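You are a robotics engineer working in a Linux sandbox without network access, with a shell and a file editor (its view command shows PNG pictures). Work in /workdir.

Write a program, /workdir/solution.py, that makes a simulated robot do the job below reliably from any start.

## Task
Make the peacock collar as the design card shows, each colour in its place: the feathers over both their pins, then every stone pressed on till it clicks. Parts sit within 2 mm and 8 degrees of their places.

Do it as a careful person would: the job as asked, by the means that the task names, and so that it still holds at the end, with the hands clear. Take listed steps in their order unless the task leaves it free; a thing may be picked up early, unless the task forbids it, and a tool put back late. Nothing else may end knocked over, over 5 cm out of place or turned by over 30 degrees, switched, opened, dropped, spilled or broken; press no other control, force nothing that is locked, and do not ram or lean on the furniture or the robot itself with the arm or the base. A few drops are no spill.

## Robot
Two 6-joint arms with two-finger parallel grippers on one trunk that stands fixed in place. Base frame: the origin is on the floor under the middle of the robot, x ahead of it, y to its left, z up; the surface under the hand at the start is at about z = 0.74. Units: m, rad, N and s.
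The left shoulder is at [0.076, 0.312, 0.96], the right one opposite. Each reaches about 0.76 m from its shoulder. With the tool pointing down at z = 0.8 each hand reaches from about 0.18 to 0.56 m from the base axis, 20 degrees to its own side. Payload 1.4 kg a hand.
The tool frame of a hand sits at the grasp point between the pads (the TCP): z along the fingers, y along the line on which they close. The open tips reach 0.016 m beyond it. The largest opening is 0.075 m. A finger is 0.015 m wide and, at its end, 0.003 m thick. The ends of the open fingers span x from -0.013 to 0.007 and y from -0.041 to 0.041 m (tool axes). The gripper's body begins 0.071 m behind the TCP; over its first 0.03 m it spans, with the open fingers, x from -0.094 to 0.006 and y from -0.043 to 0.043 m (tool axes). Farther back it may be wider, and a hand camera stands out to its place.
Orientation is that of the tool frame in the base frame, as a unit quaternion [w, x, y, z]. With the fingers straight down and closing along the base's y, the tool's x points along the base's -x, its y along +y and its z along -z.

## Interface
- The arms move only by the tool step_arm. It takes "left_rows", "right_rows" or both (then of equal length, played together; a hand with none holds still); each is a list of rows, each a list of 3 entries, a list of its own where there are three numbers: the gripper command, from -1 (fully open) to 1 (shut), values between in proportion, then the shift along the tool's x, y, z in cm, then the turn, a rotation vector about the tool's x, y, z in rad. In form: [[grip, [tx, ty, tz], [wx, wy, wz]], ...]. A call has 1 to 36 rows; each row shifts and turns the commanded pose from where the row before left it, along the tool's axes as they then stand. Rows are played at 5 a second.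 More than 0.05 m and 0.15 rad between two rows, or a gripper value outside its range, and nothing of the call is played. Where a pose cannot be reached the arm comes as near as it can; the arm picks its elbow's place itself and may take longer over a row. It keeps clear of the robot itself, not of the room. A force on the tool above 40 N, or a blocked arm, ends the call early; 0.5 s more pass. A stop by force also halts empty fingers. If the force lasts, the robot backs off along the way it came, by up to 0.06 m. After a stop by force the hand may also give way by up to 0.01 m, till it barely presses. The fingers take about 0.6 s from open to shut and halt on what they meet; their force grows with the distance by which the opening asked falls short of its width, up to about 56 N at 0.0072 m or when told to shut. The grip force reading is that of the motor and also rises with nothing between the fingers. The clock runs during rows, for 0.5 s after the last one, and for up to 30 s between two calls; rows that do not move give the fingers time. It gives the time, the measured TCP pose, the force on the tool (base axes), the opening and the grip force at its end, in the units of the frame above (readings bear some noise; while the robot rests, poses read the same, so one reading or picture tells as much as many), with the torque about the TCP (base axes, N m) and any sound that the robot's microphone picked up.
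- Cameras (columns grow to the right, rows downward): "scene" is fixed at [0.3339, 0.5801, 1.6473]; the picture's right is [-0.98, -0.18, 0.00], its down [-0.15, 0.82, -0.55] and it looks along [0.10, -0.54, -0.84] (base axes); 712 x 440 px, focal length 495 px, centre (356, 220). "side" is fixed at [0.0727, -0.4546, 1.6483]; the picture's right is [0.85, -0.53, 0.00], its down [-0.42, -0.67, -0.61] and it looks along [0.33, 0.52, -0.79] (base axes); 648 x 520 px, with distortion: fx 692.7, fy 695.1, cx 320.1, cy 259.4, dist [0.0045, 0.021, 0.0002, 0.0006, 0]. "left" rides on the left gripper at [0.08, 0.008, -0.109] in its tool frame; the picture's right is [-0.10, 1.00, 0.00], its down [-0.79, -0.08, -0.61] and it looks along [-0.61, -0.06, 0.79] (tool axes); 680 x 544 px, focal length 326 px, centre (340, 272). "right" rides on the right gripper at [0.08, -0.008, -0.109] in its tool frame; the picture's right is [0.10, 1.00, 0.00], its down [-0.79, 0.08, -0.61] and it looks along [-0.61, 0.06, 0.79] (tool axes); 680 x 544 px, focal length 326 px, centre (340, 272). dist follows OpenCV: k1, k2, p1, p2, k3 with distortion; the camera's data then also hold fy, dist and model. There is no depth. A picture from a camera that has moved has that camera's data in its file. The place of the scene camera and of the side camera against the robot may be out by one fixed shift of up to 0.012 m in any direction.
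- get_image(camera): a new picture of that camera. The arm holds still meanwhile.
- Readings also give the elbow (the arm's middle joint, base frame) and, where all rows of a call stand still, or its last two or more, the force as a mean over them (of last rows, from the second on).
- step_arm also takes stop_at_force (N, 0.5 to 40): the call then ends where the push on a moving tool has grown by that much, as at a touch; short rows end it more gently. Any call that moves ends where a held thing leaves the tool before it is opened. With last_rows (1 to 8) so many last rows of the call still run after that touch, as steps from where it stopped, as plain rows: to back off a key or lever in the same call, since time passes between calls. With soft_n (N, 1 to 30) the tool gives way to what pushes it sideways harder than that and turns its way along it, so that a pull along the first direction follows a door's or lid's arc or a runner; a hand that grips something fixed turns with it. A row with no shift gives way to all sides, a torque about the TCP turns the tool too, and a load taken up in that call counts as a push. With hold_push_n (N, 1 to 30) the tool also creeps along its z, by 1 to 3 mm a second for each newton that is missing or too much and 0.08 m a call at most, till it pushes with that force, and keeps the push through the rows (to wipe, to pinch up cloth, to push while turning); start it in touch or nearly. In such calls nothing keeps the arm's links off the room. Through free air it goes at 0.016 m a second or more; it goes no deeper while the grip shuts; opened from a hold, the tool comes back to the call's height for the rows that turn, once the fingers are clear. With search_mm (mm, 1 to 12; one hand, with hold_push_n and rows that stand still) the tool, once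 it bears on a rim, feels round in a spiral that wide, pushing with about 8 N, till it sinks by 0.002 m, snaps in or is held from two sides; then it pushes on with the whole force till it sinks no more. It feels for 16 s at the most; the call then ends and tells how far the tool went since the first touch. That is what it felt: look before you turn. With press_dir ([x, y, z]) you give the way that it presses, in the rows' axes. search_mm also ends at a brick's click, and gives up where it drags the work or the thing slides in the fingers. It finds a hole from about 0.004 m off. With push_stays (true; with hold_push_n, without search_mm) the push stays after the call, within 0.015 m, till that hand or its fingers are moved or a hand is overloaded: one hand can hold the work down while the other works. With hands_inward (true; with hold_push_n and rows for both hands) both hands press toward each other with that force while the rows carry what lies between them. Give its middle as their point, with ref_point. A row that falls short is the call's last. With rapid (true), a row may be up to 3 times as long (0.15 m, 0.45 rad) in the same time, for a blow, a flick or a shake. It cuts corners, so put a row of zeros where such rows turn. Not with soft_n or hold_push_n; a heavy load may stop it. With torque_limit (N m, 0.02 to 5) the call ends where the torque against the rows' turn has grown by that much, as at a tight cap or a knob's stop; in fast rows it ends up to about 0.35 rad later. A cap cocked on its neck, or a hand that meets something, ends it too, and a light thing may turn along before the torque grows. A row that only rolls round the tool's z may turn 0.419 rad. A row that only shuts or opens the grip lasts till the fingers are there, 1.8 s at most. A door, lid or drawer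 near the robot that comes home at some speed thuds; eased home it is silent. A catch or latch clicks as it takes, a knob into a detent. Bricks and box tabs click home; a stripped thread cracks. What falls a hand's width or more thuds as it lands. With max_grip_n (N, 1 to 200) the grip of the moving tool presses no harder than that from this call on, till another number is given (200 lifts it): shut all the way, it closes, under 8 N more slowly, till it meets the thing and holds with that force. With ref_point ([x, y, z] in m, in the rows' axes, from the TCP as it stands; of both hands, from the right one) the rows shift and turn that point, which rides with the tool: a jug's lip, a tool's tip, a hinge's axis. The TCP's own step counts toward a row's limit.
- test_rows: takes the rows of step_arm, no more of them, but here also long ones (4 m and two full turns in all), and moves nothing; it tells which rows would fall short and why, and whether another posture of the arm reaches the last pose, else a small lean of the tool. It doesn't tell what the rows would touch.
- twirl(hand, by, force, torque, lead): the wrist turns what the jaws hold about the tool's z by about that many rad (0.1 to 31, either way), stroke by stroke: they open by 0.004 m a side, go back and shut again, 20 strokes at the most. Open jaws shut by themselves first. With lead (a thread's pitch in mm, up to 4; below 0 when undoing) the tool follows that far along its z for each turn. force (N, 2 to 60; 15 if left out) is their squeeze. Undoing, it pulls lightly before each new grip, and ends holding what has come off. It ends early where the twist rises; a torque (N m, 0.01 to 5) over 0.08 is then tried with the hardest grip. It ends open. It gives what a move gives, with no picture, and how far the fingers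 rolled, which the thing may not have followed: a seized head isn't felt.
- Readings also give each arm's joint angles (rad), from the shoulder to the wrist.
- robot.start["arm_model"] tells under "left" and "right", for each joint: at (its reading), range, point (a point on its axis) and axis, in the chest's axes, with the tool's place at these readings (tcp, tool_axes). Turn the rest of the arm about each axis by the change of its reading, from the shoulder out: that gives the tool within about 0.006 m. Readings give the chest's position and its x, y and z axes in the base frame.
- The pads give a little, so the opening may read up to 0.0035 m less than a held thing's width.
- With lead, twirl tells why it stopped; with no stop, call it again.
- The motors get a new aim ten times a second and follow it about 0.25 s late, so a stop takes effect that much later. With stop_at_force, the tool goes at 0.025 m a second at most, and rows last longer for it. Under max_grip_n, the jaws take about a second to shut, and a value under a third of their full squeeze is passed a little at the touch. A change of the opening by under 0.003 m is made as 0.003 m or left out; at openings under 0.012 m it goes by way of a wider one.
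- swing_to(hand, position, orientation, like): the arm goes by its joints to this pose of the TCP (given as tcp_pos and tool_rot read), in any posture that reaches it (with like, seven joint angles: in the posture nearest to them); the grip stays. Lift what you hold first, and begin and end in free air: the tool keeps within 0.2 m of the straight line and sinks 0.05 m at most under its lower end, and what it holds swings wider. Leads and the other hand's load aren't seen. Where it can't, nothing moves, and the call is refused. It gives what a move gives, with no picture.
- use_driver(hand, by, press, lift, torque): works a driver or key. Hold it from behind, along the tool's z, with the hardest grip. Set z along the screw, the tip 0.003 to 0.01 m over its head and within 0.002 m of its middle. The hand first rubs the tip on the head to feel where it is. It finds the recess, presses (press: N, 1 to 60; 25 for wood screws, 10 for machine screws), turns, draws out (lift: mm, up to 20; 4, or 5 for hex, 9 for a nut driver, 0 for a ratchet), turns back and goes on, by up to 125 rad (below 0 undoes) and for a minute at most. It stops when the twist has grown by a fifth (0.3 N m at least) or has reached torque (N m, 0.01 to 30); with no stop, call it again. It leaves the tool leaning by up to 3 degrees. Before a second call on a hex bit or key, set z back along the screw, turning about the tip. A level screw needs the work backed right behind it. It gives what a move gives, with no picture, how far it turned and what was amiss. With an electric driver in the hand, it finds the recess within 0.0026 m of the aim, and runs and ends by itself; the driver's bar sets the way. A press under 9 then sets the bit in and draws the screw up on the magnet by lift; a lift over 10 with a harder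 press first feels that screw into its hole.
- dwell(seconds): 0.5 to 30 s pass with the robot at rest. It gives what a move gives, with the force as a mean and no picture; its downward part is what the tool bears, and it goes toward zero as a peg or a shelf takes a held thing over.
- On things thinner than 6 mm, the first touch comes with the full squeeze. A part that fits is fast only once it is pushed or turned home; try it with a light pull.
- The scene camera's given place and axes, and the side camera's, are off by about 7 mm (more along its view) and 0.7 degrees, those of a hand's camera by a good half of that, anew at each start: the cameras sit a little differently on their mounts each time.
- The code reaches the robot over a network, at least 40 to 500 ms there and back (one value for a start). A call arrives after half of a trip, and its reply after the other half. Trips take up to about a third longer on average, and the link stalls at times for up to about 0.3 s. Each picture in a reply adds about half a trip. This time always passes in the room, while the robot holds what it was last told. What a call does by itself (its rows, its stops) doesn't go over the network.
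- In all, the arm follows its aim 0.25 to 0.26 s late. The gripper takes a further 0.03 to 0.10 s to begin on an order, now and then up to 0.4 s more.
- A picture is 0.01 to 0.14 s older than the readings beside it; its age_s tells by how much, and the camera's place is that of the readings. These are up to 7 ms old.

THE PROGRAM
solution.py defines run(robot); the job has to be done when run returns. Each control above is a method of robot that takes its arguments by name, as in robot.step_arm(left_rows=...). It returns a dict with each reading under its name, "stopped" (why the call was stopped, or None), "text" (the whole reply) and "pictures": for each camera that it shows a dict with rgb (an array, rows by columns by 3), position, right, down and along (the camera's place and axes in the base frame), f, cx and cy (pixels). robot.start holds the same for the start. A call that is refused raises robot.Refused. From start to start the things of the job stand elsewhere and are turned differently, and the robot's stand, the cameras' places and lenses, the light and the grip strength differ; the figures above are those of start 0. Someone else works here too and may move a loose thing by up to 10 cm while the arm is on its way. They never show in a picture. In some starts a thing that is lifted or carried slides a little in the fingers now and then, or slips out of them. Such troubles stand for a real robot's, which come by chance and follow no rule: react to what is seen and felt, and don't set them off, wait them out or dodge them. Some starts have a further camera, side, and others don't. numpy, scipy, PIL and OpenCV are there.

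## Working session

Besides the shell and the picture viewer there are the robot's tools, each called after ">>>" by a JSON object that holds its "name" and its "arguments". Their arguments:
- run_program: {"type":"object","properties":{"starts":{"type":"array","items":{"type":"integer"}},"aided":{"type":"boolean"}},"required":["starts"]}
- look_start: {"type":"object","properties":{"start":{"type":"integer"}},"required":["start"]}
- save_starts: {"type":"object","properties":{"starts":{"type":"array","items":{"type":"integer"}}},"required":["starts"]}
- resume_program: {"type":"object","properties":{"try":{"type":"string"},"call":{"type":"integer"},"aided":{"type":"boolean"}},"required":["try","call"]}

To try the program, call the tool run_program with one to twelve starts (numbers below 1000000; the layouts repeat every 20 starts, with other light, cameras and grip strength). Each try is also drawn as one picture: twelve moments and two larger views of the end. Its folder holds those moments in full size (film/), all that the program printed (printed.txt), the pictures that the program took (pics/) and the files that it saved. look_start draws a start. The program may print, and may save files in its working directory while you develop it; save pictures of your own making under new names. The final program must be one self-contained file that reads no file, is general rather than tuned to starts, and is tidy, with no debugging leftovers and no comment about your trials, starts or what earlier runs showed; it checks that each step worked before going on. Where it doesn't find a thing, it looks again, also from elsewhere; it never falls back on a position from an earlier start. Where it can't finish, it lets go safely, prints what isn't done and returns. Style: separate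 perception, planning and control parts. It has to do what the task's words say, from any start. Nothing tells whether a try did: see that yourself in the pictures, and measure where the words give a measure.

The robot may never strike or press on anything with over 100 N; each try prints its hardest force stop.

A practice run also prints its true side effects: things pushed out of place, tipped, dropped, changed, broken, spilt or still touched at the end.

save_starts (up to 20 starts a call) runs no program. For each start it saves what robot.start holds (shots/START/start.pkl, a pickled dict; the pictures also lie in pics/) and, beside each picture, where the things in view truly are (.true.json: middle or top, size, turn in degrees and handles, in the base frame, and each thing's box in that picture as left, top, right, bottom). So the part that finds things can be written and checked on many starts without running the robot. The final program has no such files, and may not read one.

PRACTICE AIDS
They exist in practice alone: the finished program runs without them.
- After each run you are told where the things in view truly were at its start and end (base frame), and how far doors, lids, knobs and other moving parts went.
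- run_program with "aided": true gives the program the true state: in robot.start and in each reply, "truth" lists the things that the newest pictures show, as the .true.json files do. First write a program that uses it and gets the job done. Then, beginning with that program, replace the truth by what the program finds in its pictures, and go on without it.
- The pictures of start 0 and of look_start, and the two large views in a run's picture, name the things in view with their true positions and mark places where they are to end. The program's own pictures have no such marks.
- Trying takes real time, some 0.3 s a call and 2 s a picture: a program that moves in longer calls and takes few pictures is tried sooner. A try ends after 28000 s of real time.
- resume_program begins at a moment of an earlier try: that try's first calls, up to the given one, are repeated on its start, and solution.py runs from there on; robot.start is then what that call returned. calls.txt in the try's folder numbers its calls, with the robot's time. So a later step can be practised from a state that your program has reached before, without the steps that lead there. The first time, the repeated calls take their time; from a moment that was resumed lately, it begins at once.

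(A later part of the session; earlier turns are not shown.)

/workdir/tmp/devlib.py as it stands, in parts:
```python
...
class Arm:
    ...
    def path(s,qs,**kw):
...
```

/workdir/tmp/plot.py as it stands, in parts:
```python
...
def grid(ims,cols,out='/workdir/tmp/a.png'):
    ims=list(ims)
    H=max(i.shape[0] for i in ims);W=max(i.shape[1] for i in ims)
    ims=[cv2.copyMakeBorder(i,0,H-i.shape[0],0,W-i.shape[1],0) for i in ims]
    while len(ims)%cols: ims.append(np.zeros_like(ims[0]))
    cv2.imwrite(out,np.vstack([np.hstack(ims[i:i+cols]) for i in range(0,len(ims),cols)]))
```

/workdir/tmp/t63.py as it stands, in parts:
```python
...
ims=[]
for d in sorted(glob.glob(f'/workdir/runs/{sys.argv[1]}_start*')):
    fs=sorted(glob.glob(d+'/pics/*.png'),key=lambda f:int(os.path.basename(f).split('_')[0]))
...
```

>>> {"name": "run_program", "arguments": {"starts": [312,313,314,315,316,317,318,319,327,328,335,339]}}

```text
start 312: the program ran to its end; ended at 659 s after 361 calls; force stops 0; side effects: none; picture: runs/032_start312/film.png
truly, at the start (base frame, m): large feather drop middle [0.475, -0.266, 0.758], turned 179.0 degrees; feather drop middle [0.569, 0.214, 0.758], turned -178.0 degrees; feather drop middle [0.617, -0.365, 0.758], turned 179.0 degrees; feather drop middle [0.564, 0.318, 0.758], turned -178.0 degrees; feather drop middle [0.618, -0.26, 0.758], turned 179.0 degrees; feather drop middle [0.571, 0.163, 0.758], turned -178.0 degrees; feather drop middle [0.616, -0.416, 0.758], turned 179.0 degrees; feather drop middle [0.566, 0.267, 0.758], turned -178.0 degrees; feather drop middle [0.618, -0.311, 0.758], turned 179.0 degrees; snap stone middle [0.472, 0.212, 0.76], turned 92.0 degrees; snap stone middle [0.419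, 0.159, 0.76], turned 92.0 degrees; snap stone middle [0.521, -0.362, 0.76], turned 89.0 degrees; snap stone middle [0.416, 0.254, 0.76], turned 92.0 degrees; snap stone middle [0.465, -0.411, 0.76], turned 89.0 degrees; snap stone middle [0.474, 0.162, 0.76], turned 92.0 degrees; snap stone middle [0.466, -0.316, 0.76], turned 89.0 degrees
truly, at the end (base frame, m): large feather drop middle [0.444, -0.066, 0.762], turned -179.0 degrees; feather drop middle [0.511, 0.027, 0.762], turned 113.0 degrees; feather drop middle [0.46, -0.106, 0.762], turned -155.0 degrees; feather drop middle [0.48, 0.005, 0.762], turned 135.0 degrees; feather drop middle [0.482, -0.137, 0.762], turned -132.0 degrees; feather drop middle [0.458, -0.026, 0.762], turned 157.0 degrees; feather drop middle [0.514, -0.157, 0.762], turned -112.0 degrees; feather drop middle [0.548, 0.034, 0.762], turned 90.0 degrees; feather drop middle [0.551, -0.163, 0.762], turned -88.0 degrees; snap stone middle [0.441, -0.066, 0.771], turned 60.0 degrees; snap stone middle [0.45, -0.022, 0.771], turned 74.0 degrees; snap stone middle [0.511, -0.165, 0.771], turned 115.0 degrees; snap stone middle [0.473, 0.012, 0.771], turned 64.0 degrees; snap stone middle [0.476, -0.143, 0.771], turned 126.0 degrees; snap stone middle [0.507, 0.035, 0.771], turned 80.0 degrees; snap stone middle [0.452, -0.11, 0.771], turned 119.0 degrees
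The collar is finished.

start 313: the program ran to its end; ended at 620 s after 400 calls; force stops 0; side effects: none; picture: runs/032_start313/film.png
truly, at the start (base frame, m): large feather drop middle [0.352, -0.273, 0.758], turned -178.0 degrees; feather drop middle [0.474, 0.197, 0.758], turned 175.0 degrees; feather drop middle [0.498, -0.366, 0.758], turned -178.0 degrees; feather drop middle [0.483, 0.301, 0.758], turned 175.0 degrees; feather drop middle [0.495, -0.262, 0.758], turned -178.0 degrees; feather drop middle [0.47, 0.146, 0.758], turned 175.0 degrees; feather drop middle [0.499, -0.417, 0.758], turned -178.0 degrees; feather drop middle [0.479, 0.251, 0.758], turned 175.0 degrees; feather drop middle [0.497, -0.312, 0.758], turned -178.0 degrees; snap stone middle [0.378, 0.207, 0.76], turned 85.0 degrees; snap stone middle [0.319, 0.162, 0.76], turned 85.0 degrees; snap stone middle [0.402, -0.367, 0.76], turned 92.0 degrees; snap stone middle [0.327, 0.257, 0.76], turned 85.0 degrees; snap stone middle [0.348, -0.418, 0.76], turned 92.0 degrees; snap stone middle [0.374, 0.157, 0.76], turned 85.0 degrees; snap stone middle [0.345, -0.323, 0.76], turned 92.0 degrees
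truly, at the end (base frame, m): large feather drop middle [0.345, -0.066, 0.762], turned 180.0 degrees; feather drop middle [0.413, 0.026, 0.762], turned 111.0 degrees; feather drop middle [0.36, -0.106, 0.762], turned -156.0 degrees; feather drop middle [0.381, 0.005, 0.762], turned 134.0 degrees; feather drop middle [0.381, -0.136, 0.762], turned -134.0 degrees; feather drop middle [0.36, -0.025, 0.762], turned 155.0 degrees; feather drop middle [0.413, -0.157, 0.762], turned -113.0 degrees; feather drop middle [0.45, 0.033, 0.762], turned 89.0 degrees; feather drop middle [0.45, -0.165, 0.762], turned -91.0 degrees; snap stone middle [0.342, -0.065, 0.771], turned 48.0 degrees; snap stone middle [0.351, -0.021, 0.771], turned 64.0 degrees; snap stone middle [0.409, -0.166, 0.771], turned 122.0 degrees; snap stone middle [0.375, 0.012, 0.771], turned 61.0 degrees; snap stone middle [0.375, -0.143, 0.771], turned 140.0 degrees; snap stone middle [0.41, 0.035, 0.771], turned 72.0 degrees; snap stone middle [0.351, -0.109, 0.771], turned 129.0 degrees
Trouble with the orange stone on ray 3: stopped in row 5 (left hand): the held thing left the tool; the commanded pose is now the measured one.
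The collar is finished.

start 314: the program ran to its end; ended at 534 s after 365 calls; force stops 0; side effects: none; picture: runs/032_start314/film.png
truly, at the start (base frame, m): large feather drop middle [0.363, -0.235, 0.758], turned 176.0 degrees; feather drop middle [0.493, 0.255, 0.758], turned -175.0 degrees; feather drop middle [0.5, -0.341, 0.758], turned 176.0 degrees; feather drop middle [0.484, 0.36, 0.758], turned -175.0 degrees; feather drop middle [0.507, -0.236, 0.758], turned 176.0 degrees; feather drop middle [0.497, 0.205, 0.758], turned -175.0 degrees; feather drop middle [0.497, -0.392, 0.758], turned 176.0 degrees; feather drop middle [0.488, 0.309, 0.758], turned -175.0 degrees; feather drop middle [0.504, -0.287, 0.758], turned 176.0 degrees; snap stone middle [0.397, 0.249, 0.76], turned 95.0 degrees; snap stone middle [0.346, 0.195, 0.76], turned 95.0 degrees; snap stone middle [0.404, -0.333, 0.76], turned 86.0 degrees; snap stone middle [0.338, 0.289, 0.76], turned 95.0 degrees; snap stone middle [0.346, -0.379, 0.76], turned 86.0 degrees; snap stone middle [0.401, 0.199, 0.76], turned 95.0 degrees; snap stone middle [0.352, -0.285, 0.76], turned 86.0 degrees
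truly, at the end (base frame, m): large feather drop middle [0.345, -0.014, 0.762], turned -180.0 degrees; feather drop middle [0.414, 0.077, 0.762], turned 112.0 degrees; feather drop middle [0.36, -0.055, 0.762], turned -156.0 degrees; feather drop middle [0.382, 0.057, 0.762], turned 133.0 degrees; feather drop middle [0.381, -0.086, 0.762], turned -135.0 degrees; feather drop middle [0.36, 0.026, 0.762], turned 155.0 degrees; feather drop middle [0.413, -0.106, 0.762], turned -113.0 degrees; feather drop middle [0.451, 0.084, 0.762], turned 89.0 degrees; feather drop middle [0.449, -0.114, 0.762], turned -89.0 degrees; snap stone middle [0.342, -0.014, 0.771], turned 55.0 degrees; snap stone middle [0.352, 0.03, 0.771], turned 72.0 degrees; snap stone middle [0.409, -0.115, 0.771], turned 121.0 degrees; snap stone middle [0.376, 0.063, 0.771], turned 59.0 degrees; snap stone middle [0.374, -0.092, 0.771], turned 137.0 degrees; snap stone middle [0.411, 0.086, 0.771], turned 79.0 degrees; snap stone middle [0.351, -0.058, 0.771], turned 124.0 degrees
The collar is finished.

start 315: the program ran to its end; ended at 598 s after 397 calls; force stops 0; side effects: none; picture: runs/032_start315/film.png
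truly, at the start (base frame, m): large feather drop middle [0.394, -0.215, 0.758], turned 178.0 degrees; feather drop middle [0.527, 0.259, 0.758], turned -173.0 degrees; feather drop middle [0.534, -0.317, 0.758], turned 178.0 degrees; feather drop middle [0.514, 0.363, 0.758], turned -173.0 degrees; feather drop middle [0.538, -0.213, 0.758], turned 178.0 degrees; feather drop middle [0.533, 0.208, 0.758], turned -173.0 degrees; feather drop middle [0.532, -0.368, 0.758], turned 178.0 degrees; feather drop middle [0.52, 0.312, 0.758], turned -173.0 degrees; feather drop middle [0.536, -0.264, 0.758], turned 178.0 degrees; snap stone middle [0.431, 0.249, 0.76], turned 97.0 degrees; snap stone middle [0.382, 0.193, 0.76], turned 97.0 degrees; snap stone middle [0.437, -0.312, 0.76], turned 88.0 degrees; snap stone middle [0.371, 0.287, 0.76], turned 97.0 degrees; snap stone middle [0.381, -0.36, 0.76], turned 88.0 degrees; snap stone middle [0.437, 0.199, 0.76], turned 97.0 degrees; snap stone middle [0.384, -0.265, 0.76], turned 88.0 degrees
truly, at the end (base frame, m): large feather drop middle [0.394, -0.015, 0.762], turned 179.0 degrees; feather drop middle [0.464, 0.076, 0.762], turned 111.0 degrees; feather drop middle [0.409, -0.055, 0.762], turned -158.0 degrees; feather drop middle [0.432, 0.056, 0.762], turned 133.0 degrees; feather drop middle [0.431, -0.086, 0.762], turned -135.0 degrees; feather drop middle [0.41, 0.025, 0.762], turned 155.0 degrees; feather drop middle [0.462, -0.107, 0.762], turned -113.0 degrees; feather drop middle [0.5, 0.083, 0.762], turned 89.0 degrees; feather drop middle [0.499, -0.115, 0.762], turned -92.0 degrees; snap stone middle [0.392, -0.015, 0.771], turned 61.0 degrees; snap stone middle [0.401, 0.029, 0.771], turned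 76.0 degrees; snap stone middle [0.458, -0.116, 0.771], turned 112.0 degrees; snap stone middle [0.425, 0.063, 0.771], turned 66.0 degrees; snap stone middle [0.424, -0.093, 0.771], turned 128.0 degrees; snap stone middle [0.46, 0.085, 0.771], turned 84.0 degrees; snap stone middle [0.401, -0.059, 0.771], turned 115.0 degrees
The collar is finished.

start 316: the program ran to its end; ended at 539 s after 354 calls; force stops 0; side effects: none; picture: runs/032_start316/film.png
truly, at the start (base frame, m): large feather drop middle [0.274, -0.176, 0.758], turned -179.0 degrees; feather drop middle [0.44, 0.288, 0.758], turned -180.0 degrees; feather drop middle [0.419, -0.271, 0.758], turned -179.0 degrees; feather drop middle [0.439, 0.393, 0.758], turned -180.0 degrees; feather drop middle [0.418, -0.166, 0.758], turned -179.0 degrees; feather drop middle [0.44, 0.237, 0.758], turned -180.0 degrees; feather drop middle [0.42, -0.322, 0.758], turned -179.0 degrees; feather drop middle [0.44, 0.342, 0.758], turned -180.0 degrees; feather drop middle [0.418, -0.217, 0.758], turned -179.0 degrees; snap stone middle [0.344, 0.289, 0.76], turned 90.0 degrees; snap stone middle [0.289, 0.239, 0.76], turned 90.0 degrees; snap stone middle [0.323, -0.27, 0.76], turned 91.0 degrees; snap stone middle [0.288, 0.334, 0.76], turned 90.0 degrees; snap stone middle [0.268, -0.321, 0.76], turned 91.0 degrees; snap stone middle [0.344, 0.239, 0.76], turned 90.0 degrees; snap stone middle [0.267, -0.226, 0.76], turned 91.0 degrees
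truly, at the end (base frame, m): large feather drop middle [0.295, 0.035, 0.762], turned 179.0 degrees; feather drop middle [0.364, 0.126, 0.762], turned 110.0 degrees; feather drop middle [0.31, -0.005, 0.762], turned -157.0 degrees; feather drop middle [0.332, 0.106, 0.762], turned 133.0 degrees; feather drop middle [0.331, -0.036, 0.762], turned -134.0 degrees; feather drop middle [0.31, 0.075, 0.762], turned 156.0 degrees; feather drop middle [0.362, -0.057, 0.762], turned -112.0 degrees; feather drop middle [0.401, 0.133, 0.762], turned 88.0 degrees; feather drop middle [0.399, -0.064, 0.762], turned -90.0 degrees; snap stone middle [0.292, 0.035, 0.771], turned 43.0 degrees; snap stone middle [0.301, 0.079, 0.771], turned 62.0 degrees; snap stone middle [0.359, -0.065, 0.771], turned 122.0 degrees; snap stone middle [0.325, 0.113, 0.771], turned 46.0 degrees; snap stone middle [0.324, -0.043, 0.771], turned 141.0 degrees; snap stone middle [0.36, 0.135, 0.771], turned 73.0 degrees; snap stone middle [0.301, -0.009, 0.771], turned 119.0 degrees
The collar is finished.

start 317: the program ran to its end; ended at 666 s after 366 calls; force stops 0; side effects: none; picture: runs/032_start317/film.png
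truly, at the start (base frame, m): large feather drop middle [0.364, -0.272, 0.758], turned 173.0 degrees; feather drop middle [0.477, 0.191, 0.758], turned 177.0 degrees; feather drop middle [0.496, -0.385, 0.758], turned 173.0 degrees; feather drop middle [0.483, 0.296, 0.758], turned 177.0 degrees; feather drop middle [0.508, -0.281, 0.758], turned 173.0 degrees; feather drop middle [0.474, 0.14, 0.758], turned 177.0 degrees; feather drop middle [0.49, -0.436, 0.758], turned 173.0 degrees; feather drop middle [0.48, 0.245, 0.758], turned 177.0 degrees; feather drop middle [0.502, -0.331, 0.758], turned 173.0 degrees; snap stone middle [0.381, 0.199, 0.76], turned 87.0 degrees; snap stone middle [0.323, 0.152, 0.76], turned 87.0 degrees; snap stone middle [0.4, -0.372, 0.76], turned 83.0 degrees; snap stone middle [0.329, 0.247, 0.76], turned 87.0 degrees; snap stone middle [0.34, -0.415, 0.76], turned 83.0 degrees; snap stone middle [0.378, 0.149, 0.76], turned 87.0 degrees; snap stone middle [0.351, -0.321, 0.76], turned 83.0 degrees
truly, at the end (base frame, m): large feather drop middle [0.345, -0.065, 0.762], turned 179.0 degrees; feather drop middle [0.414, 0.026, 0.762], turned 112.0 degrees; feather drop middle [0.36, -0.105, 0.762], turned -156.0 degrees; feather drop middle [0.382, 0.005, 0.762], turned 133.0 degrees; feather drop middle [0.381, -0.136, 0.762], turned -135.0 degrees; feather drop middle [0.36, -0.026, 0.762], turned 155.0 degrees; feather drop middle [0.412, -0.158, 0.762], turned -111.0 degrees; feather drop middle [0.451, 0.033, 0.762], turned 90.0 degrees; feather drop middle [0.449, -0.164, 0.762], turned -91.0 degrees; snap stone middle [0.342, -0.065, 0.771], turned 51.0 degrees; snap stone middle [0.351, -0.021, 0.771], turned 67.0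 degrees; snap stone middle [0.409, -0.166, 0.771], turned 116.0 degrees; snap stone middle [0.375, 0.012, 0.771], turned 56.0 degrees; snap stone middle [0.374, -0.143, 0.771], turned 133.0 degrees; snap stone middle [0.41, 0.034, 0.771], turned 75.0 degrees; snap stone middle [0.351, -0.109, 0.771], turned 121.0 degrees
The collar is finished.

start 318: the program ran to its end; ended at 632 s after 352 calls; force stops 0; side effects: none; picture: runs/032_start318/film.png
truly, at the start (base frame, m): large feather drop middle [0.285, -0.247, 0.758], turned -180.0 degrees; feather drop middle [0.432, 0.241, 0.758], turned 173.0 degrees; feather drop middle [0.429, -0.343, 0.758], turned -180.0 degrees; feather drop middle [0.444, 0.345, 0.758], turned 173.0 degrees; feather drop middle [0.428, -0.238, 0.758], turned -180.0 degrees; feather drop middle [0.427, 0.19, 0.758], turned 173.0 degrees; feather drop middle [0.429, -0.394, 0.758], turned -180.0 degrees; feather drop middle [0.439, 0.294, 0.758], turned 173.0 degrees; feather drop middle [0.428, -0.289, 0.758], turned -180.0 degrees; snap stone middle [0.337, 0.254, 0.76], turned 83.0 degrees; snap stone middle [0.277, 0.21, 0.76], turned 83.0 degrees; snap stone middle [0.332, -0.342, 0.76], turned 90.0 degrees; snap stone middle [0.287, 0.305, 0.76], turned 83.0 degrees; snap stone middle [0.278, -0.392, 0.76], turned 90.0 degrees; snap stone middle [0.331, 0.204, 0.76], turned 83.0 degrees; snap stone middle [0.277, -0.297, 0.76], turned 90.0 degrees
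truly, at the end (base frame, m): large feather drop middle [0.295, -0.016, 0.762], turned -179.0 degrees; feather drop middle [0.362, 0.077, 0.762], turned 112.0 degrees; feather drop middle [0.31, -0.056, 0.762], turned -156.0 degrees; feather drop middle [0.331, 0.056, 0.762], turned 134.0 degrees; feather drop middle [0.332, -0.086, 0.762], turned -134.0 degrees; feather drop middle [0.309, 0.025, 0.762], turned 156.0 degrees; feather drop middle [0.364, -0.106, 0.762], turned -111.0 degrees; feather drop middle [0.399, 0.084, 0.762], turned 91.0 degrees; feather drop middle [0.401, -0.113, 0.762], turned -89.0 degrees; snap stone middle [0.292, -0.015, 0.771], turned 38.0 degrees; snap stone middle [0.301, 0.029, 0.771], turned 57.0 degrees; snap stone middle [0.36, -0.115, 0.771], turned 131.0 degrees; snap stone middle [0.325, 0.063, 0.771], turned 39.0 degrees; snap stone middle [0.325, -0.093, 0.771], turned 152.0 degrees; snap stone middle [0.359, 0.085, 0.771], turned 67.0 degrees; snap stone middle [0.302, -0.059, 0.771], turned 137.0 degrees
The collar is finished.

start 319: the program ran to its end; ended at 551 s after 379 calls; force stops 0; side effects: none; picture: runs/032_start319/film.png
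truly, at the start (base frame, m): large feather drop middle [0.383, -0.226, 0.758], turned 174.0 degrees; feather drop middle [0.522, 0.24, 0.758], turned -176.0 degrees; feather drop middle [0.517, -0.336, 0.758], turned 174.0 degrees; feather drop middle [0.515, 0.345, 0.758], turned -176.0 degrees; feather drop middle [0.527, -0.232, 0.758], turned 174.0 degrees; feather drop middle [0.526, 0.189, 0.758], turned -176.0 degrees; feather drop middle [0.512, -0.387, 0.758], turned 174.0 degrees; feather drop middle [0.518, 0.294, 0.758], turned -176.0 degrees; feather drop middle [0.522, -0.283, 0.758], turned 174.0 degrees; snap stone middle [0.426, 0.235, 0.76], turned 94.0 degrees; snap stone middle [0.374, 0.182, 0.76], turned 94.0 degrees; snap stone middle [0.421, -0.325, 0.76], turned 84.0 degrees; snap stone middle [0.368, 0.276, 0.76], turned 94.0 degrees; snap stone middle [0.361, -0.369, 0.76], turned 84.0 degrees; snap stone middle [0.429, 0.185, 0.76], turned 94.0 degrees; snap stone middle [0.37, -0.275, 0.76], turned 84.0 degrees
truly, at the end (base frame, m): large feather drop middle [0.395, -0.015, 0.762], turned -180.0 degrees; feather drop middle [0.463, 0.077, 0.762], turned 113.0 degrees; feather drop middle [0.41, -0.055, 0.762], turned -156.0 degrees; feather drop middle [0.431, 0.056, 0.762], turned 135.0 degrees; feather drop middle [0.432, -0.086, 0.762], turned -134.0 degrees; feather drop middle [0.41, 0.025, 0.762], turned 156.0 degrees; feather drop middle [0.464, -0.106, 0.762], turned -112.0 degrees; feather drop middle [0.499, 0.084, 0.762], turned 91.0 degrees; feather drop middle [0.501, -0.113, 0.762], turned -90.0 degrees; snap stone middle [0.392, -0.015, 0.771], turned 60.0 degrees; snap stone middle [0.401, 0.029, 0.771], turned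 75.0 degrees; snap stone middle [0.46, -0.115, 0.771], turned 112.0 degrees; snap stone middle [0.425, 0.063, 0.771], turned 65.0 degrees; snap stone middle [0.425, -0.093, 0.771], turned 127.0 degrees; snap stone middle [0.459, 0.085, 0.771], turned 80.0 degrees; snap stone middle [0.401, -0.059, 0.771], turned 114.0 degrees
The collar is finished.

start 327: the program ran to its end; ended at 695 s after 362 calls; force stops 0; side effects: none; picture: runs/032_start327/film.png
truly, at the start (base frame, m): large feather drop middle [0.276, -0.145, 0.758], turned -177.0 degrees; feather drop middle [0.462, 0.358, 0.758], turned -177.0 degrees; feather drop middle [0.424, -0.235, 0.758], turned -177.0 degrees; feather drop middle [0.458, 0.463, 0.758], turned -177.0 degrees; feather drop middle [0.419, -0.13, 0.758], turned -177.0 degrees; feather drop middle [0.465, 0.307, 0.758], turned -177.0 degrees; feather drop middle [0.427, -0.285, 0.758], turned -177.0 degrees; feather drop middle [0.46, 0.412, 0.758], turned -177.0 degrees; feather drop middle [0.422, -0.181, 0.758], turned -177.0 degrees; snap stone middle [0.366, 0.355, 0.76], turned 93.0 degrees; snap stone middle [0.313, 0.303, 0.76], turned 93.0 degrees; snap stone middle [0.328, -0.237, 0.76], turned 93.0 degrees; snap stone middle [0.309, 0.398, 0.76], turned 93.0 degrees; snap stone middle [0.276, -0.29, 0.76], turned 93.0 degrees; snap stone middle [0.368, 0.306, 0.76], turned 93.0 degrees; snap stone middle [0.271, -0.195, 0.76], turned 93.0 degrees
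truly, at the end (base frame, m): large feather drop middle [0.295, 0.085, 0.762], turned 180.0 degrees; feather drop middle [0.363, 0.176, 0.762], turned 111.0 degrees; feather drop middle [0.31, 0.045, 0.762], turned -157.0 degrees; feather drop middle [0.331, 0.156, 0.762], turned 134.0 degrees; feather drop middle [0.332, 0.014, 0.762], turned -135.0 degrees; feather drop middle [0.31, 0.125, 0.762], turned 156.0 degrees; feather drop middle [0.363, -0.006, 0.762], turned -113.0 degrees; feather drop middle [0.401, 0.183, 0.762], turned 90.0 degrees; feather drop middle [0.4, -0.014, 0.762], turned -91.0 degrees; snap stone middle [0.292, 0.085, 0.771], turned 39.0 degrees; snap stone middle [0.301, 0.129, 0.771], turned 58.0 degrees; snap stone middle [0.359, -0.015, 0.771], turned 122.0 degrees; snap stone middle [0.325, 0.163, 0.771], turned 46.0 degrees; snap stone middle [0.324, 0.007, 0.771], turned 141.0 degrees; snap stone middle [0.36, 0.185, 0.771], turned 72.0 degrees; snap stone middle [0.301, 0.041, 0.771], turned 121.0 degrees
The collar is finished.

start 328: the program ran to its end; ended at 568 s after 390 calls; force stops 0; side effects: none; picture: runs/032_start328/film.png
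truly, at the start (base frame, m): large feather drop middle [0.308, -0.339, 0.758], turned -175.0 degrees; feather drop middle [0.46, 0.143, 0.758], turned 175.0 degrees; feather drop middle [0.459, -0.424, 0.758], turned -175.0 degrees; feather drop middle [0.468, 0.248, 0.758], turned 175.0 degrees; feather drop middle [0.45, -0.319, 0.758], turned -175.0 degrees; feather drop middle [0.456, 0.093, 0.758], turned 175.0 degrees; feather drop middle [0.463, -0.475, 0.758], turned -175.0 degrees; feather drop middle [0.464, 0.197, 0.758], turned 175.0 degrees; feather drop middle [0.455, -0.37, 0.758], turned -175.0 degrees; snap stone middle [0.364, 0.153, 0.76], turned 85.0 degrees; snap stone middle [0.305, 0.108, 0.76], turned 85.0 degrees; snap stone middle [0.363, -0.43, 0.76], turned 95.0 degrees; snap stone middle [0.313, 0.202, 0.76], turned 85.0 degrees; snap stone middle [0.312, -0.484, 0.76], turned 95.0 degrees; snap stone middle [0.36, 0.103, 0.76], turned 85.0 degrees; snap stone middle [0.304, -0.39, 0.76], turned 95.0 degrees
truly, at the end (base frame, m): large feather drop middle [0.295, -0.113, 0.762], turned 179.0 degrees; feather drop middle [0.364, -0.023, 0.762], turned 111.0 degrees; feather drop middle [0.309, -0.154, 0.762], turned -158.0 degrees; feather drop middle [0.333, -0.043, 0.762], turned 132.0 degrees; feather drop middle [0.33, -0.185, 0.762], turned -135.0 degrees; feather drop middle [0.311, -0.074, 0.762], turned 155.0 degrees; feather drop middle [0.362, -0.206, 0.762], turned -113.0 degrees; feather drop middle [0.402, -0.016, 0.762], turned 88.0 degrees; feather drop middle [0.398, -0.214, 0.762], turned -91.0 degrees; snap stone middle [0.292, -0.113, 0.771], turned 50.0 degrees; snap stone middle [0.302, -0.07, 0.771],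 turned 64.0 degrees; snap stone middle [0.358, -0.215, 0.771], turned 135.0 degrees; snap stone middle [0.326, -0.036, 0.771], turned 55.0 degrees; snap stone middle [0.324, -0.192, 0.771], turned 155.0 degrees; snap stone middle [0.361, -0.014, 0.771], turned 72.0 degrees; snap stone middle [0.301, -0.158, 0.771], turned 148.0 degrees
The collar is finished.

start 335: the program ran to its end; ended at 725 s after 385 calls; force stops 0; side effects: none; picture: runs/032_start335/film.png
truly, at the start (base frame, m): large feather drop middle [0.394, -0.215, 0.758], turned 178.0 degrees; feather drop middle [0.527, 0.259, 0.758], turned -173.0 degrees; feather drop middle [0.534, -0.317, 0.758], turned 178.0 degrees; feather drop middle [0.514, 0.363, 0.758], turned -173.0 degrees; feather drop middle [0.538, -0.212, 0.758], turned 178.0 degrees; feather drop middle [0.533, 0.208, 0.758], turned -173.0 degrees; feather drop middle [0.532, -0.368, 0.758], turned 178.0 degrees; feather drop middle [0.52, 0.312, 0.758], turned -173.0 degrees; feather drop middle [0.536, -0.263, 0.758], turned 178.0 degrees; snap stone middle [0.431, 0.249, 0.76], turned 97.0 degrees; snap stone middle [0.382, 0.193, 0.76], turned 97.0 degrees; snap stone middle [0.438, -0.312, 0.76], turned 88.0 degrees; snap stone middle [0.37, 0.287, 0.76], turned 97.0 degrees; snap stone middle [0.381, -0.36, 0.76], turned 88.0 degrees; snap stone middle [0.437, 0.199, 0.76], turned 97.0 degrees; snap stone middle [0.384, -0.265, 0.76], turned 88.0 degrees
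truly, at the end (base frame, m): large feather drop middle [0.395, -0.015, 0.762], turned 180.0 degrees; feather drop middle [0.464, 0.076, 0.762], turned 112.0 degrees; feather drop middle [0.409, -0.055, 0.762], turned -156.0 degrees; feather drop middle [0.432, 0.056, 0.762], turned 133.0 degrees; feather drop middle [0.431, -0.086, 0.762], turned -134.0 degrees; feather drop middle [0.41, 0.025, 0.762], turned 156.0 degrees; feather drop middle [0.463, -0.107, 0.762], turned -112.0 degrees; feather drop middle [0.501, 0.083, 0.762], turned 89.0 degrees; feather drop middle [0.499, -0.114, 0.762], turned -89.0 degrees; snap stone middle [0.392, -0.015, 0.771], turned 61.0 degrees; snap stone middle [0.401, 0.029, 0.771], turned 76.0 degrees; snap stone middle [0.459, -0.115, 0.771], turned 114.0 degrees; snap stone middle [0.425, 0.063, 0.771], turned 66.0 degrees; snap stone middle [0.424, -0.093, 0.771], turned 128.0 degrees; snap stone middle [0.46, 0.085, 0.771], turned 84.0 degrees; snap stone middle [0.401, -0.059, 0.771], turned 116.0 degrees
The collar is finished.

start 339: the program ran to its end; ended at 548 s after 386 calls; force stops 0; side effects: none; picture: runs/032_start339/film.png
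truly, at the start (base frame, m): large feather drop middle [0.383, -0.226, 0.758], turned 174.0 degrees; feather drop middle [0.522, 0.24, 0.758], turned -176.0 degrees; feather drop middle [0.517, -0.336, 0.758], turned 174.0 degrees; feather drop middle [0.515, 0.345, 0.758], turned -176.0 degrees; feather drop middle [0.527, -0.232, 0.758], turned 174.0 degrees; feather drop middle [0.526, 0.189, 0.758], turned -176.0 degrees; feather drop middle [0.512, -0.387, 0.758], turned 174.0 degrees; feather drop middle [0.518, 0.294, 0.758], turned -176.0 degrees; feather drop middle [0.522, -0.282, 0.758], turned 174.0 degrees; snap stone middle [0.426, 0.235, 0.76], turned 94.0 degrees; snap stone middle [0.374, 0.182, 0.76], turned 94.0 degrees; snap stone middle [0.421, -0.325, 0.76], turned 84.0 degrees; snap stone middle [0.368, 0.276, 0.76], turned 94.0 degrees; snap stone middle [0.361, -0.369, 0.76], turned 84.0 degrees; snap stone middle [0.429, 0.186, 0.76], turned 94.0 degrees; snap stone middle [0.371, -0.275, 0.76], turned 84.0 degrees
truly, at the end (base frame, m): large feather drop middle [0.394, -0.016, 0.762], turned -180.0 degrees; feather drop middle [0.462, 0.077, 0.762], turned 112.0 degrees; feather drop middle [0.41, -0.056, 0.762], turned -156.0 degrees; feather drop middle [0.43, 0.056, 0.762], turned 134.0 degrees; feather drop middle [0.432, -0.086, 0.762], turned -133.0 degrees; feather drop middle [0.409, 0.025, 0.762], turned 156.0 degrees; feather drop middle [0.463, -0.107, 0.762], turned -111.0 degrees; feather drop middle [0.499, 0.084, 0.762], turned 90.0 degrees; feather drop middle [0.5, -0.114, 0.762], turned -89.0 degrees; snap stone middle [0.392, -0.015, 0.771], turned 60.0 degrees; snap stone middle [0.401, 0.029, 0.771], turned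 75.0 degrees; snap stone middle [0.46, -0.115, 0.771], turned 113.0 degrees; snap stone middle [0.424, 0.063, 0.771], turned 64.0 degrees; snap stone middle [0.425, -0.093, 0.771], turned 127.0 degrees; snap stone middle [0.459, 0.085, 0.771], turned 83.0 degrees; snap stone middle [0.401, -0.059, 0.771], turned 115.0 degrees
The collar is finished.
```

```bash
cd /workdir && ls runs/032_start313 runs/032_start313/film && cat runs/032_start313/printed.txt && grep -n -i "left the tool\|thud\|click" runs/032_start313/calls.txt | head -40; python3 - <<'E'
import cv2
im=cv2.imread('/workdir/runs/032_start313/film.png');print(im.shape)
E
cat tmp/plot.py | head -40
```

```text
runs/032_start313:
calls.txt
film
film.png
pics
printed.txt
solution.py

runs/032_start313/film:
00_0s.png
01_31s.png
02_70s.png
03_93s.png
04_121s.png
05_156s.png
06_205s.png
07_255s.png
08_317s.png
09_393s.png
10_513s.png
11_620s.png
Trouble with the orange stone on ray 3: stopped in row 5 (left hand): the held thing left the tool; the commanded pose is now the measured one.
The collar is finished.
(1000, 1280, 3)
import cv2,numpy as np
COL=[(200,60,0),(0,0,220),(0,150,0),(160,0,160),(0,140,200),(90,90,90)]
def panel(series,title='',W=480,H=380,lines=True):
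    im=np.full((H,W,3),255,np.uint8)
    X=np.concatenate([np.asarray(s[0],float) for s in series]);Y=np.concatenate([np.asarray(s[1],float) for s in series])
    x0,x1,y0,y1=np.nanmin(X),np.nanmax(X),np.nanmin(Y),np.nanmax(Y)
    dx=(x1-x0) or 1;dy=(y1-y0) or 1;x0-=dx*.04;x1+=dx*.04;y0-=dy*.05;y1+=dy*.05
    f=lambda x,y:(int(45+(x-x0)/(x1-x0)*(W-50)),int(H-20-(y-y0)/(y1-y0)*(H-25)))
    def ticks(a,b):
        s=10**np.floor(np.log10((b-a)/3));s*= 5 if (b-a)/s>20 else 2 if (b-a)/s>9 else 1
        return np.arange(np.ceil(a/s)*s,b,s)
    for t in ticks(x0,x1): cv2.line(im,f(t,y0),f(t,y1),(225,)*3);cv2.putText(im,'%g'%round(t,6),(f(t,y0)[0]-10,H-5),0,0.38,(0,0,0))
    for t in ticks(y0,y1): cv2.line(im,f(x0,t),f(x1,t),(225,)*3);cv2.putText(im,'%g'%round(t,6),(2,f(x0,t)[1]+4),0,0.38,(0,0,0))
    for k,(x,y) in enumerate(series):
        P=[f(a,b) for a,b in zip(x,y) if np.isfinite(b)]
        for p in P: cv2.circle(im,p,2,COL[k%6],-1)
        if lines: cv2.polylines(im,[np.array(P)],False,COL[k%6],1,cv2.LINE_AA)
    cv2.putText(im,title,(50,16),0,0.5,(0,0,0))
    return im
def grid(ims,cols,out='/workdir/tmp/a.png'):
    ims=list(ims)
    H=max(i.shape[0] for i in ims);W=max(i.shape[1] for i in ims)
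    ims=[cv2.copyMakeBorder(i,0,H-i.shape[0],0,W-i.shape[1],0) for i in ims]
    while len(ims)%cols: ims.append(np.zeros_like(ims[0]))
    cv2.imwrite(out,np.vstack([np.hstack(ims[i:i+cols]) for i in range(0,len(ims),cols)]))
```

View /workdir/runs/032_start313/film.png

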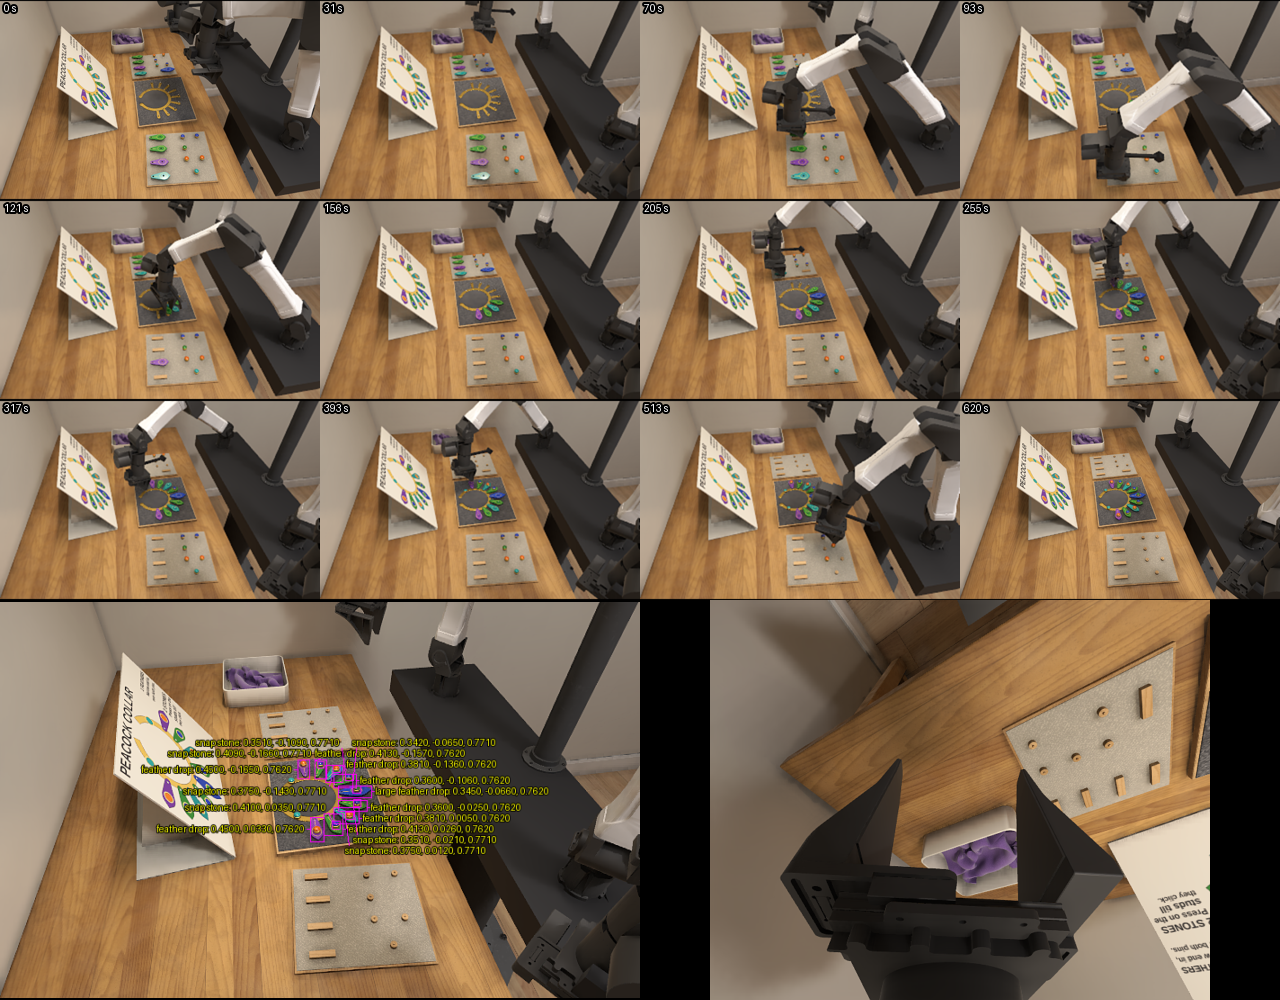

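```bash
cd /workdir && head -5 runs/032_start313/calls.txt && grep -n "class \|^def " solution.py | sed -n 1,200p | tr '\n' ';' | cut -c1-4500; echo; ls runs/032_start313/pics | tail -12
```

```text
1 4.6 s step_arm
2 7.5 s step_arm
3 7.7 s get_image
4 11.0 s step_arm
5 11.2 s get_image
31:def rotation(vector):;35:def rotation_vector(matrix):;45:def pose(position=(0, 0, 0), turn=(0, 0, 0)):;53:def level_pose(position, yaw):;57:def inverse(frame):;61:def apply(frame, points):;65:def shifted(frame, by):;69:def difference(target, frame):;74:def step_count(change, shift, turn):;79:def distance_from(frame, other):;84:def yaw_of(frame):;88:def tilt_of(frame):;92:def wrap(angle):;96:def unit(vectors):;100:def spokes(angles):;106:def nearest_rotation(matrix):;159:class Picture:;223:def hue_and_saturation(rgb):;228:def colour_masks(rgb, chroma=10, strictness=1.0):;236:def colour_name(rgb, strictness=1.0):;241:def balance(colour, true_colour):;256:class Marks:;270:class Fit:;277:def find_edges(picture, seen, marks, reach):;308:def pixel_slopes(picture, points):;316:def fit_shape(picture, guess, shape, spread, reaches):;344:def ring_marks(radius, height, angles, channel, inward=False, middle=(0, 0, 0), **more):;352:def finger_edges(width, side):;359:def gripper_outlines(picture, mount, width):;368:def measure_mount(picture, tool, width):;391:class Kind:;408:def body_points(kind):;418:def outline(picture, kind, seen):;422:def feather_marks(kind):;436:def stone_marks(colour, eye):;455:def has_colours(picture, kind, seen, mask=None):;473:def fit_part(picture, kind, guess, spread, reaches=REACHES, mask=None):;486:def lying_spread(height, tilt=0.7 * DEG):;490:def fit_lying(picture, kind, guess, height=4 * MM):;501:def guess_parts(picture, middle, half_size):;531:def find_parts(picture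, middle, half_size):;543:def fit_held(picture, kind, guess):;557:def at_height(camera, where, height):;565:def ray_half_width(radius):;569:def collar_marks(eye):;587:def fit_collar(picture, guess, seated, rough=False):;612:def collar_pattern(step, yaw, seated):;628:def search_collar(picture, middle, half_size, seated):;648:def printed_patches(picture):;670:def read_design(picture):;708:class Chain:;732:class Calibration:;841:class Unreachable(Exception):;846:class Slot:;861:class Part:;869:class Bench:;891:def slots_of(design):;902:def match(slots, parts, collar):;910:def is_on_form(frame, collar):;914:def is_astray(frame, collar):;921:def form_spot(part, collar):;927:def tool_axes(yaw, pitch):;932:def grasp_pose(kind, pitch):;941:def facing(calibration, kind, frame):;950:def grip_width(kind, grasp):;961:def elbow_bend(calibration, target):;970:def leans(least, most, wish):;974:def plan_grasp(calibration, kind, frames, wish, offset=pose()):;987:def rescue_grasp(calibration, part, tries):;1007:def choose_grasp(calibration, part, slot):;1015:def plan_release(calibration, part, grasp):;1025:def viewpoint(calibration, aim, distance, yaw=0.0, pitch=0.1):;1043:class GiveUp(Exception):;1047:class Interrupted(Exception):;1051:class Arm:;1271:class Scout:;1442:class Setter:;1605:class Job:;1684:def run(robot):;

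419_left.json
419_left.png
427_left.json
427_left.png
429_left.json
429_left.png
434_left.json
434_left.png
437_left.json
437_left.png
445_left.json
445_left.png
```

```bash
cd /workdir && sed -n '/^class Job/,$p' solution.py | head -330
```

```text
class Job:
    """The order of the work. One arm works at a time; the other one is parked."""

    def __init__(self, robot):
        self.robot, self.bench = robot, Bench()
        self.setters, self.setter = [], None

    def use(self, setter):
        if self.setter not in (None, setter):
            self.setter.arm.park()
        self.setter = setter
        return setter.scout

    def prepare(self):
        arms = [Arm(self.robot, hand) for hand in HANDS]
        for arm, other in zip(arms, arms[::-1]):
            arm.other = other
            arm.measure_camera()
            self.setters.append(Setter(Scout(arm, self.bench)))
        self.setter = self.setters[0]
        for setter in self.setters[::-1]:
            scout = self.use(setter)
            scout.calibrate()
            self.bench.slots = self.bench.slots or slots_of(scout.read_card())
            scout.survey_side()

    def next_move(self, slots):
        """The setter, part and slot to go on with: first what lies on the form or astray, then
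        each arm's own side, from the middle outward."""
        collar = self.setter.calibration.collar
        moves = [(setter, part, slot) for slot, part in match(slots, self.bench.stock, collar)
                 for setter in self.setters]

        def rank(move):
            setter, part, slot = move
            on_form = is_on_form(part.pose, collar)
            where = collar @ slot.place if on_form else part.pose
            across = (where[1, 3] - collar[1, 3]) * setter.arm.side < 0
            return (not on_form, not part.astray, across, setter is not self.setter,
                    abs(slot.place[1, 3]))

        return next(((setter, part, slot) for setter, part, slot in sorted(moves, key=rank)
                     if choose_grasp(setter.calibration, part, slot) is not None), None)

    def fill(self, name):
        while slots := self.bench.waiting(name):
            move = self.next_move(slots)
            for setter in sorted(self.setters, key=lambda setter: setter is not self.setter):
                if move is None and self.use(setter).search(slots):
                    move = self.next_move(slots)
            if move is None:
                raise GiveUp(f"no {slots[0].kind} is to be found within reach")
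            setter, part, slot = move
            if slot.tries == SLOT_TRIES:
                raise GiveUp(f"the {slot} does not go on")
            self.use(setter)
            setter.transfer(part, slot)

    def assemble(self):
        self.prepare()
        for name in ("feather", "stone"):
            while self.bench.waiting(name):
                self.fill(name)
                for slot in self.setter.scout.missing([s for s in self.bench.slots if s.filled]):
                    slot.filled = False

    def finish(self):
        """Lets go, clears the hands and tells what is left undone."""
        if self.setter:
            for step in (self.setter.put_down, self.setter.arm.park):
                with contextlib.suppress(Unreachable, Interrupted, self.robot.Refused):
                    step()
        undone = [str(slot) for slot in self.bench.slots if not slot.filled]
        if undone or not self.bench.slots:
            print("Not done:", ", ".join(undone) or "the whole collar")
        else:
            print("The collar is finished.")


def run(robot):
    job = Job(robot)
    try:
        job.assemble()
    except Exception as trouble:  # whatever it is, the hands have to let go and clear the work
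        print(f"Stopped: {trouble}.")
    job.finish()
```

```bash
cd /workdir && cat > tmp/t70.py <<'E'
import sys,glob,os,cv2,numpy as np
sys.path.insert(0,'/workdir/tmp')
from plot import grid
ims=[]
for d in sorted(glob.glob(f'/workdir/runs/{sys.argv[1]}_start*')):
    f=sorted(glob.glob(d+'/film/*.png'))[-1]
    im=cv2.imread(f)
    hsv=cv2.cvtColor(im,cv2.COLOR_BGR2HSV)
    m=((hsv[...,0]>40)&(hsv[...,0]<128)&(hsv[...,1]>110)&(hsv[...,2]>50)).astype(np.float32)
    s=cv2.boxFilter(m,-1,(61,91))
    # leave out the card: it is white around its print
    w=cv2.boxFilter(((hsv[...,1]<70)&(hsv[...,2]>170)).astype(np.float32),-1,(61,91))
    s=s*(w<0.12)
    y,x=np.unravel_index(np.argmax(s),s.shape)
    c=cv2.getRectSubPix(im,(130,130),(float(x-22),float(y)))
    c=cv2.resize(c,None,fx=3.3,fy=3.3,interpolation=cv2.INTER_CUBIC)
    c=(255*(c/255.)**0.8).astype(np.uint8)
    cv2.putText(c,d.split('_')[-1],(3,16),0,0.55,(0,255,255),1);ims.append(c)
    print(d,im.shape,x,y)
grid(ims,4,out=f'/workdir/tmp/end_{sys.argv[1]}.png')
E
python3 tmp/t70.py 031 | head -2; python3 tmp/t70.py 032 | head -2; python3 tmp/t63.py 032
```

```text
/workdir/runs/031_start300 (400, 640, 3) 39 390
/workdir/runs/031_start301 (400, 640, 3) 79 395
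/workdir/runs/032_start312 (400, 640, 3) 283 199
/workdir/runs/032_start313 (400, 640, 3) 340 188
```

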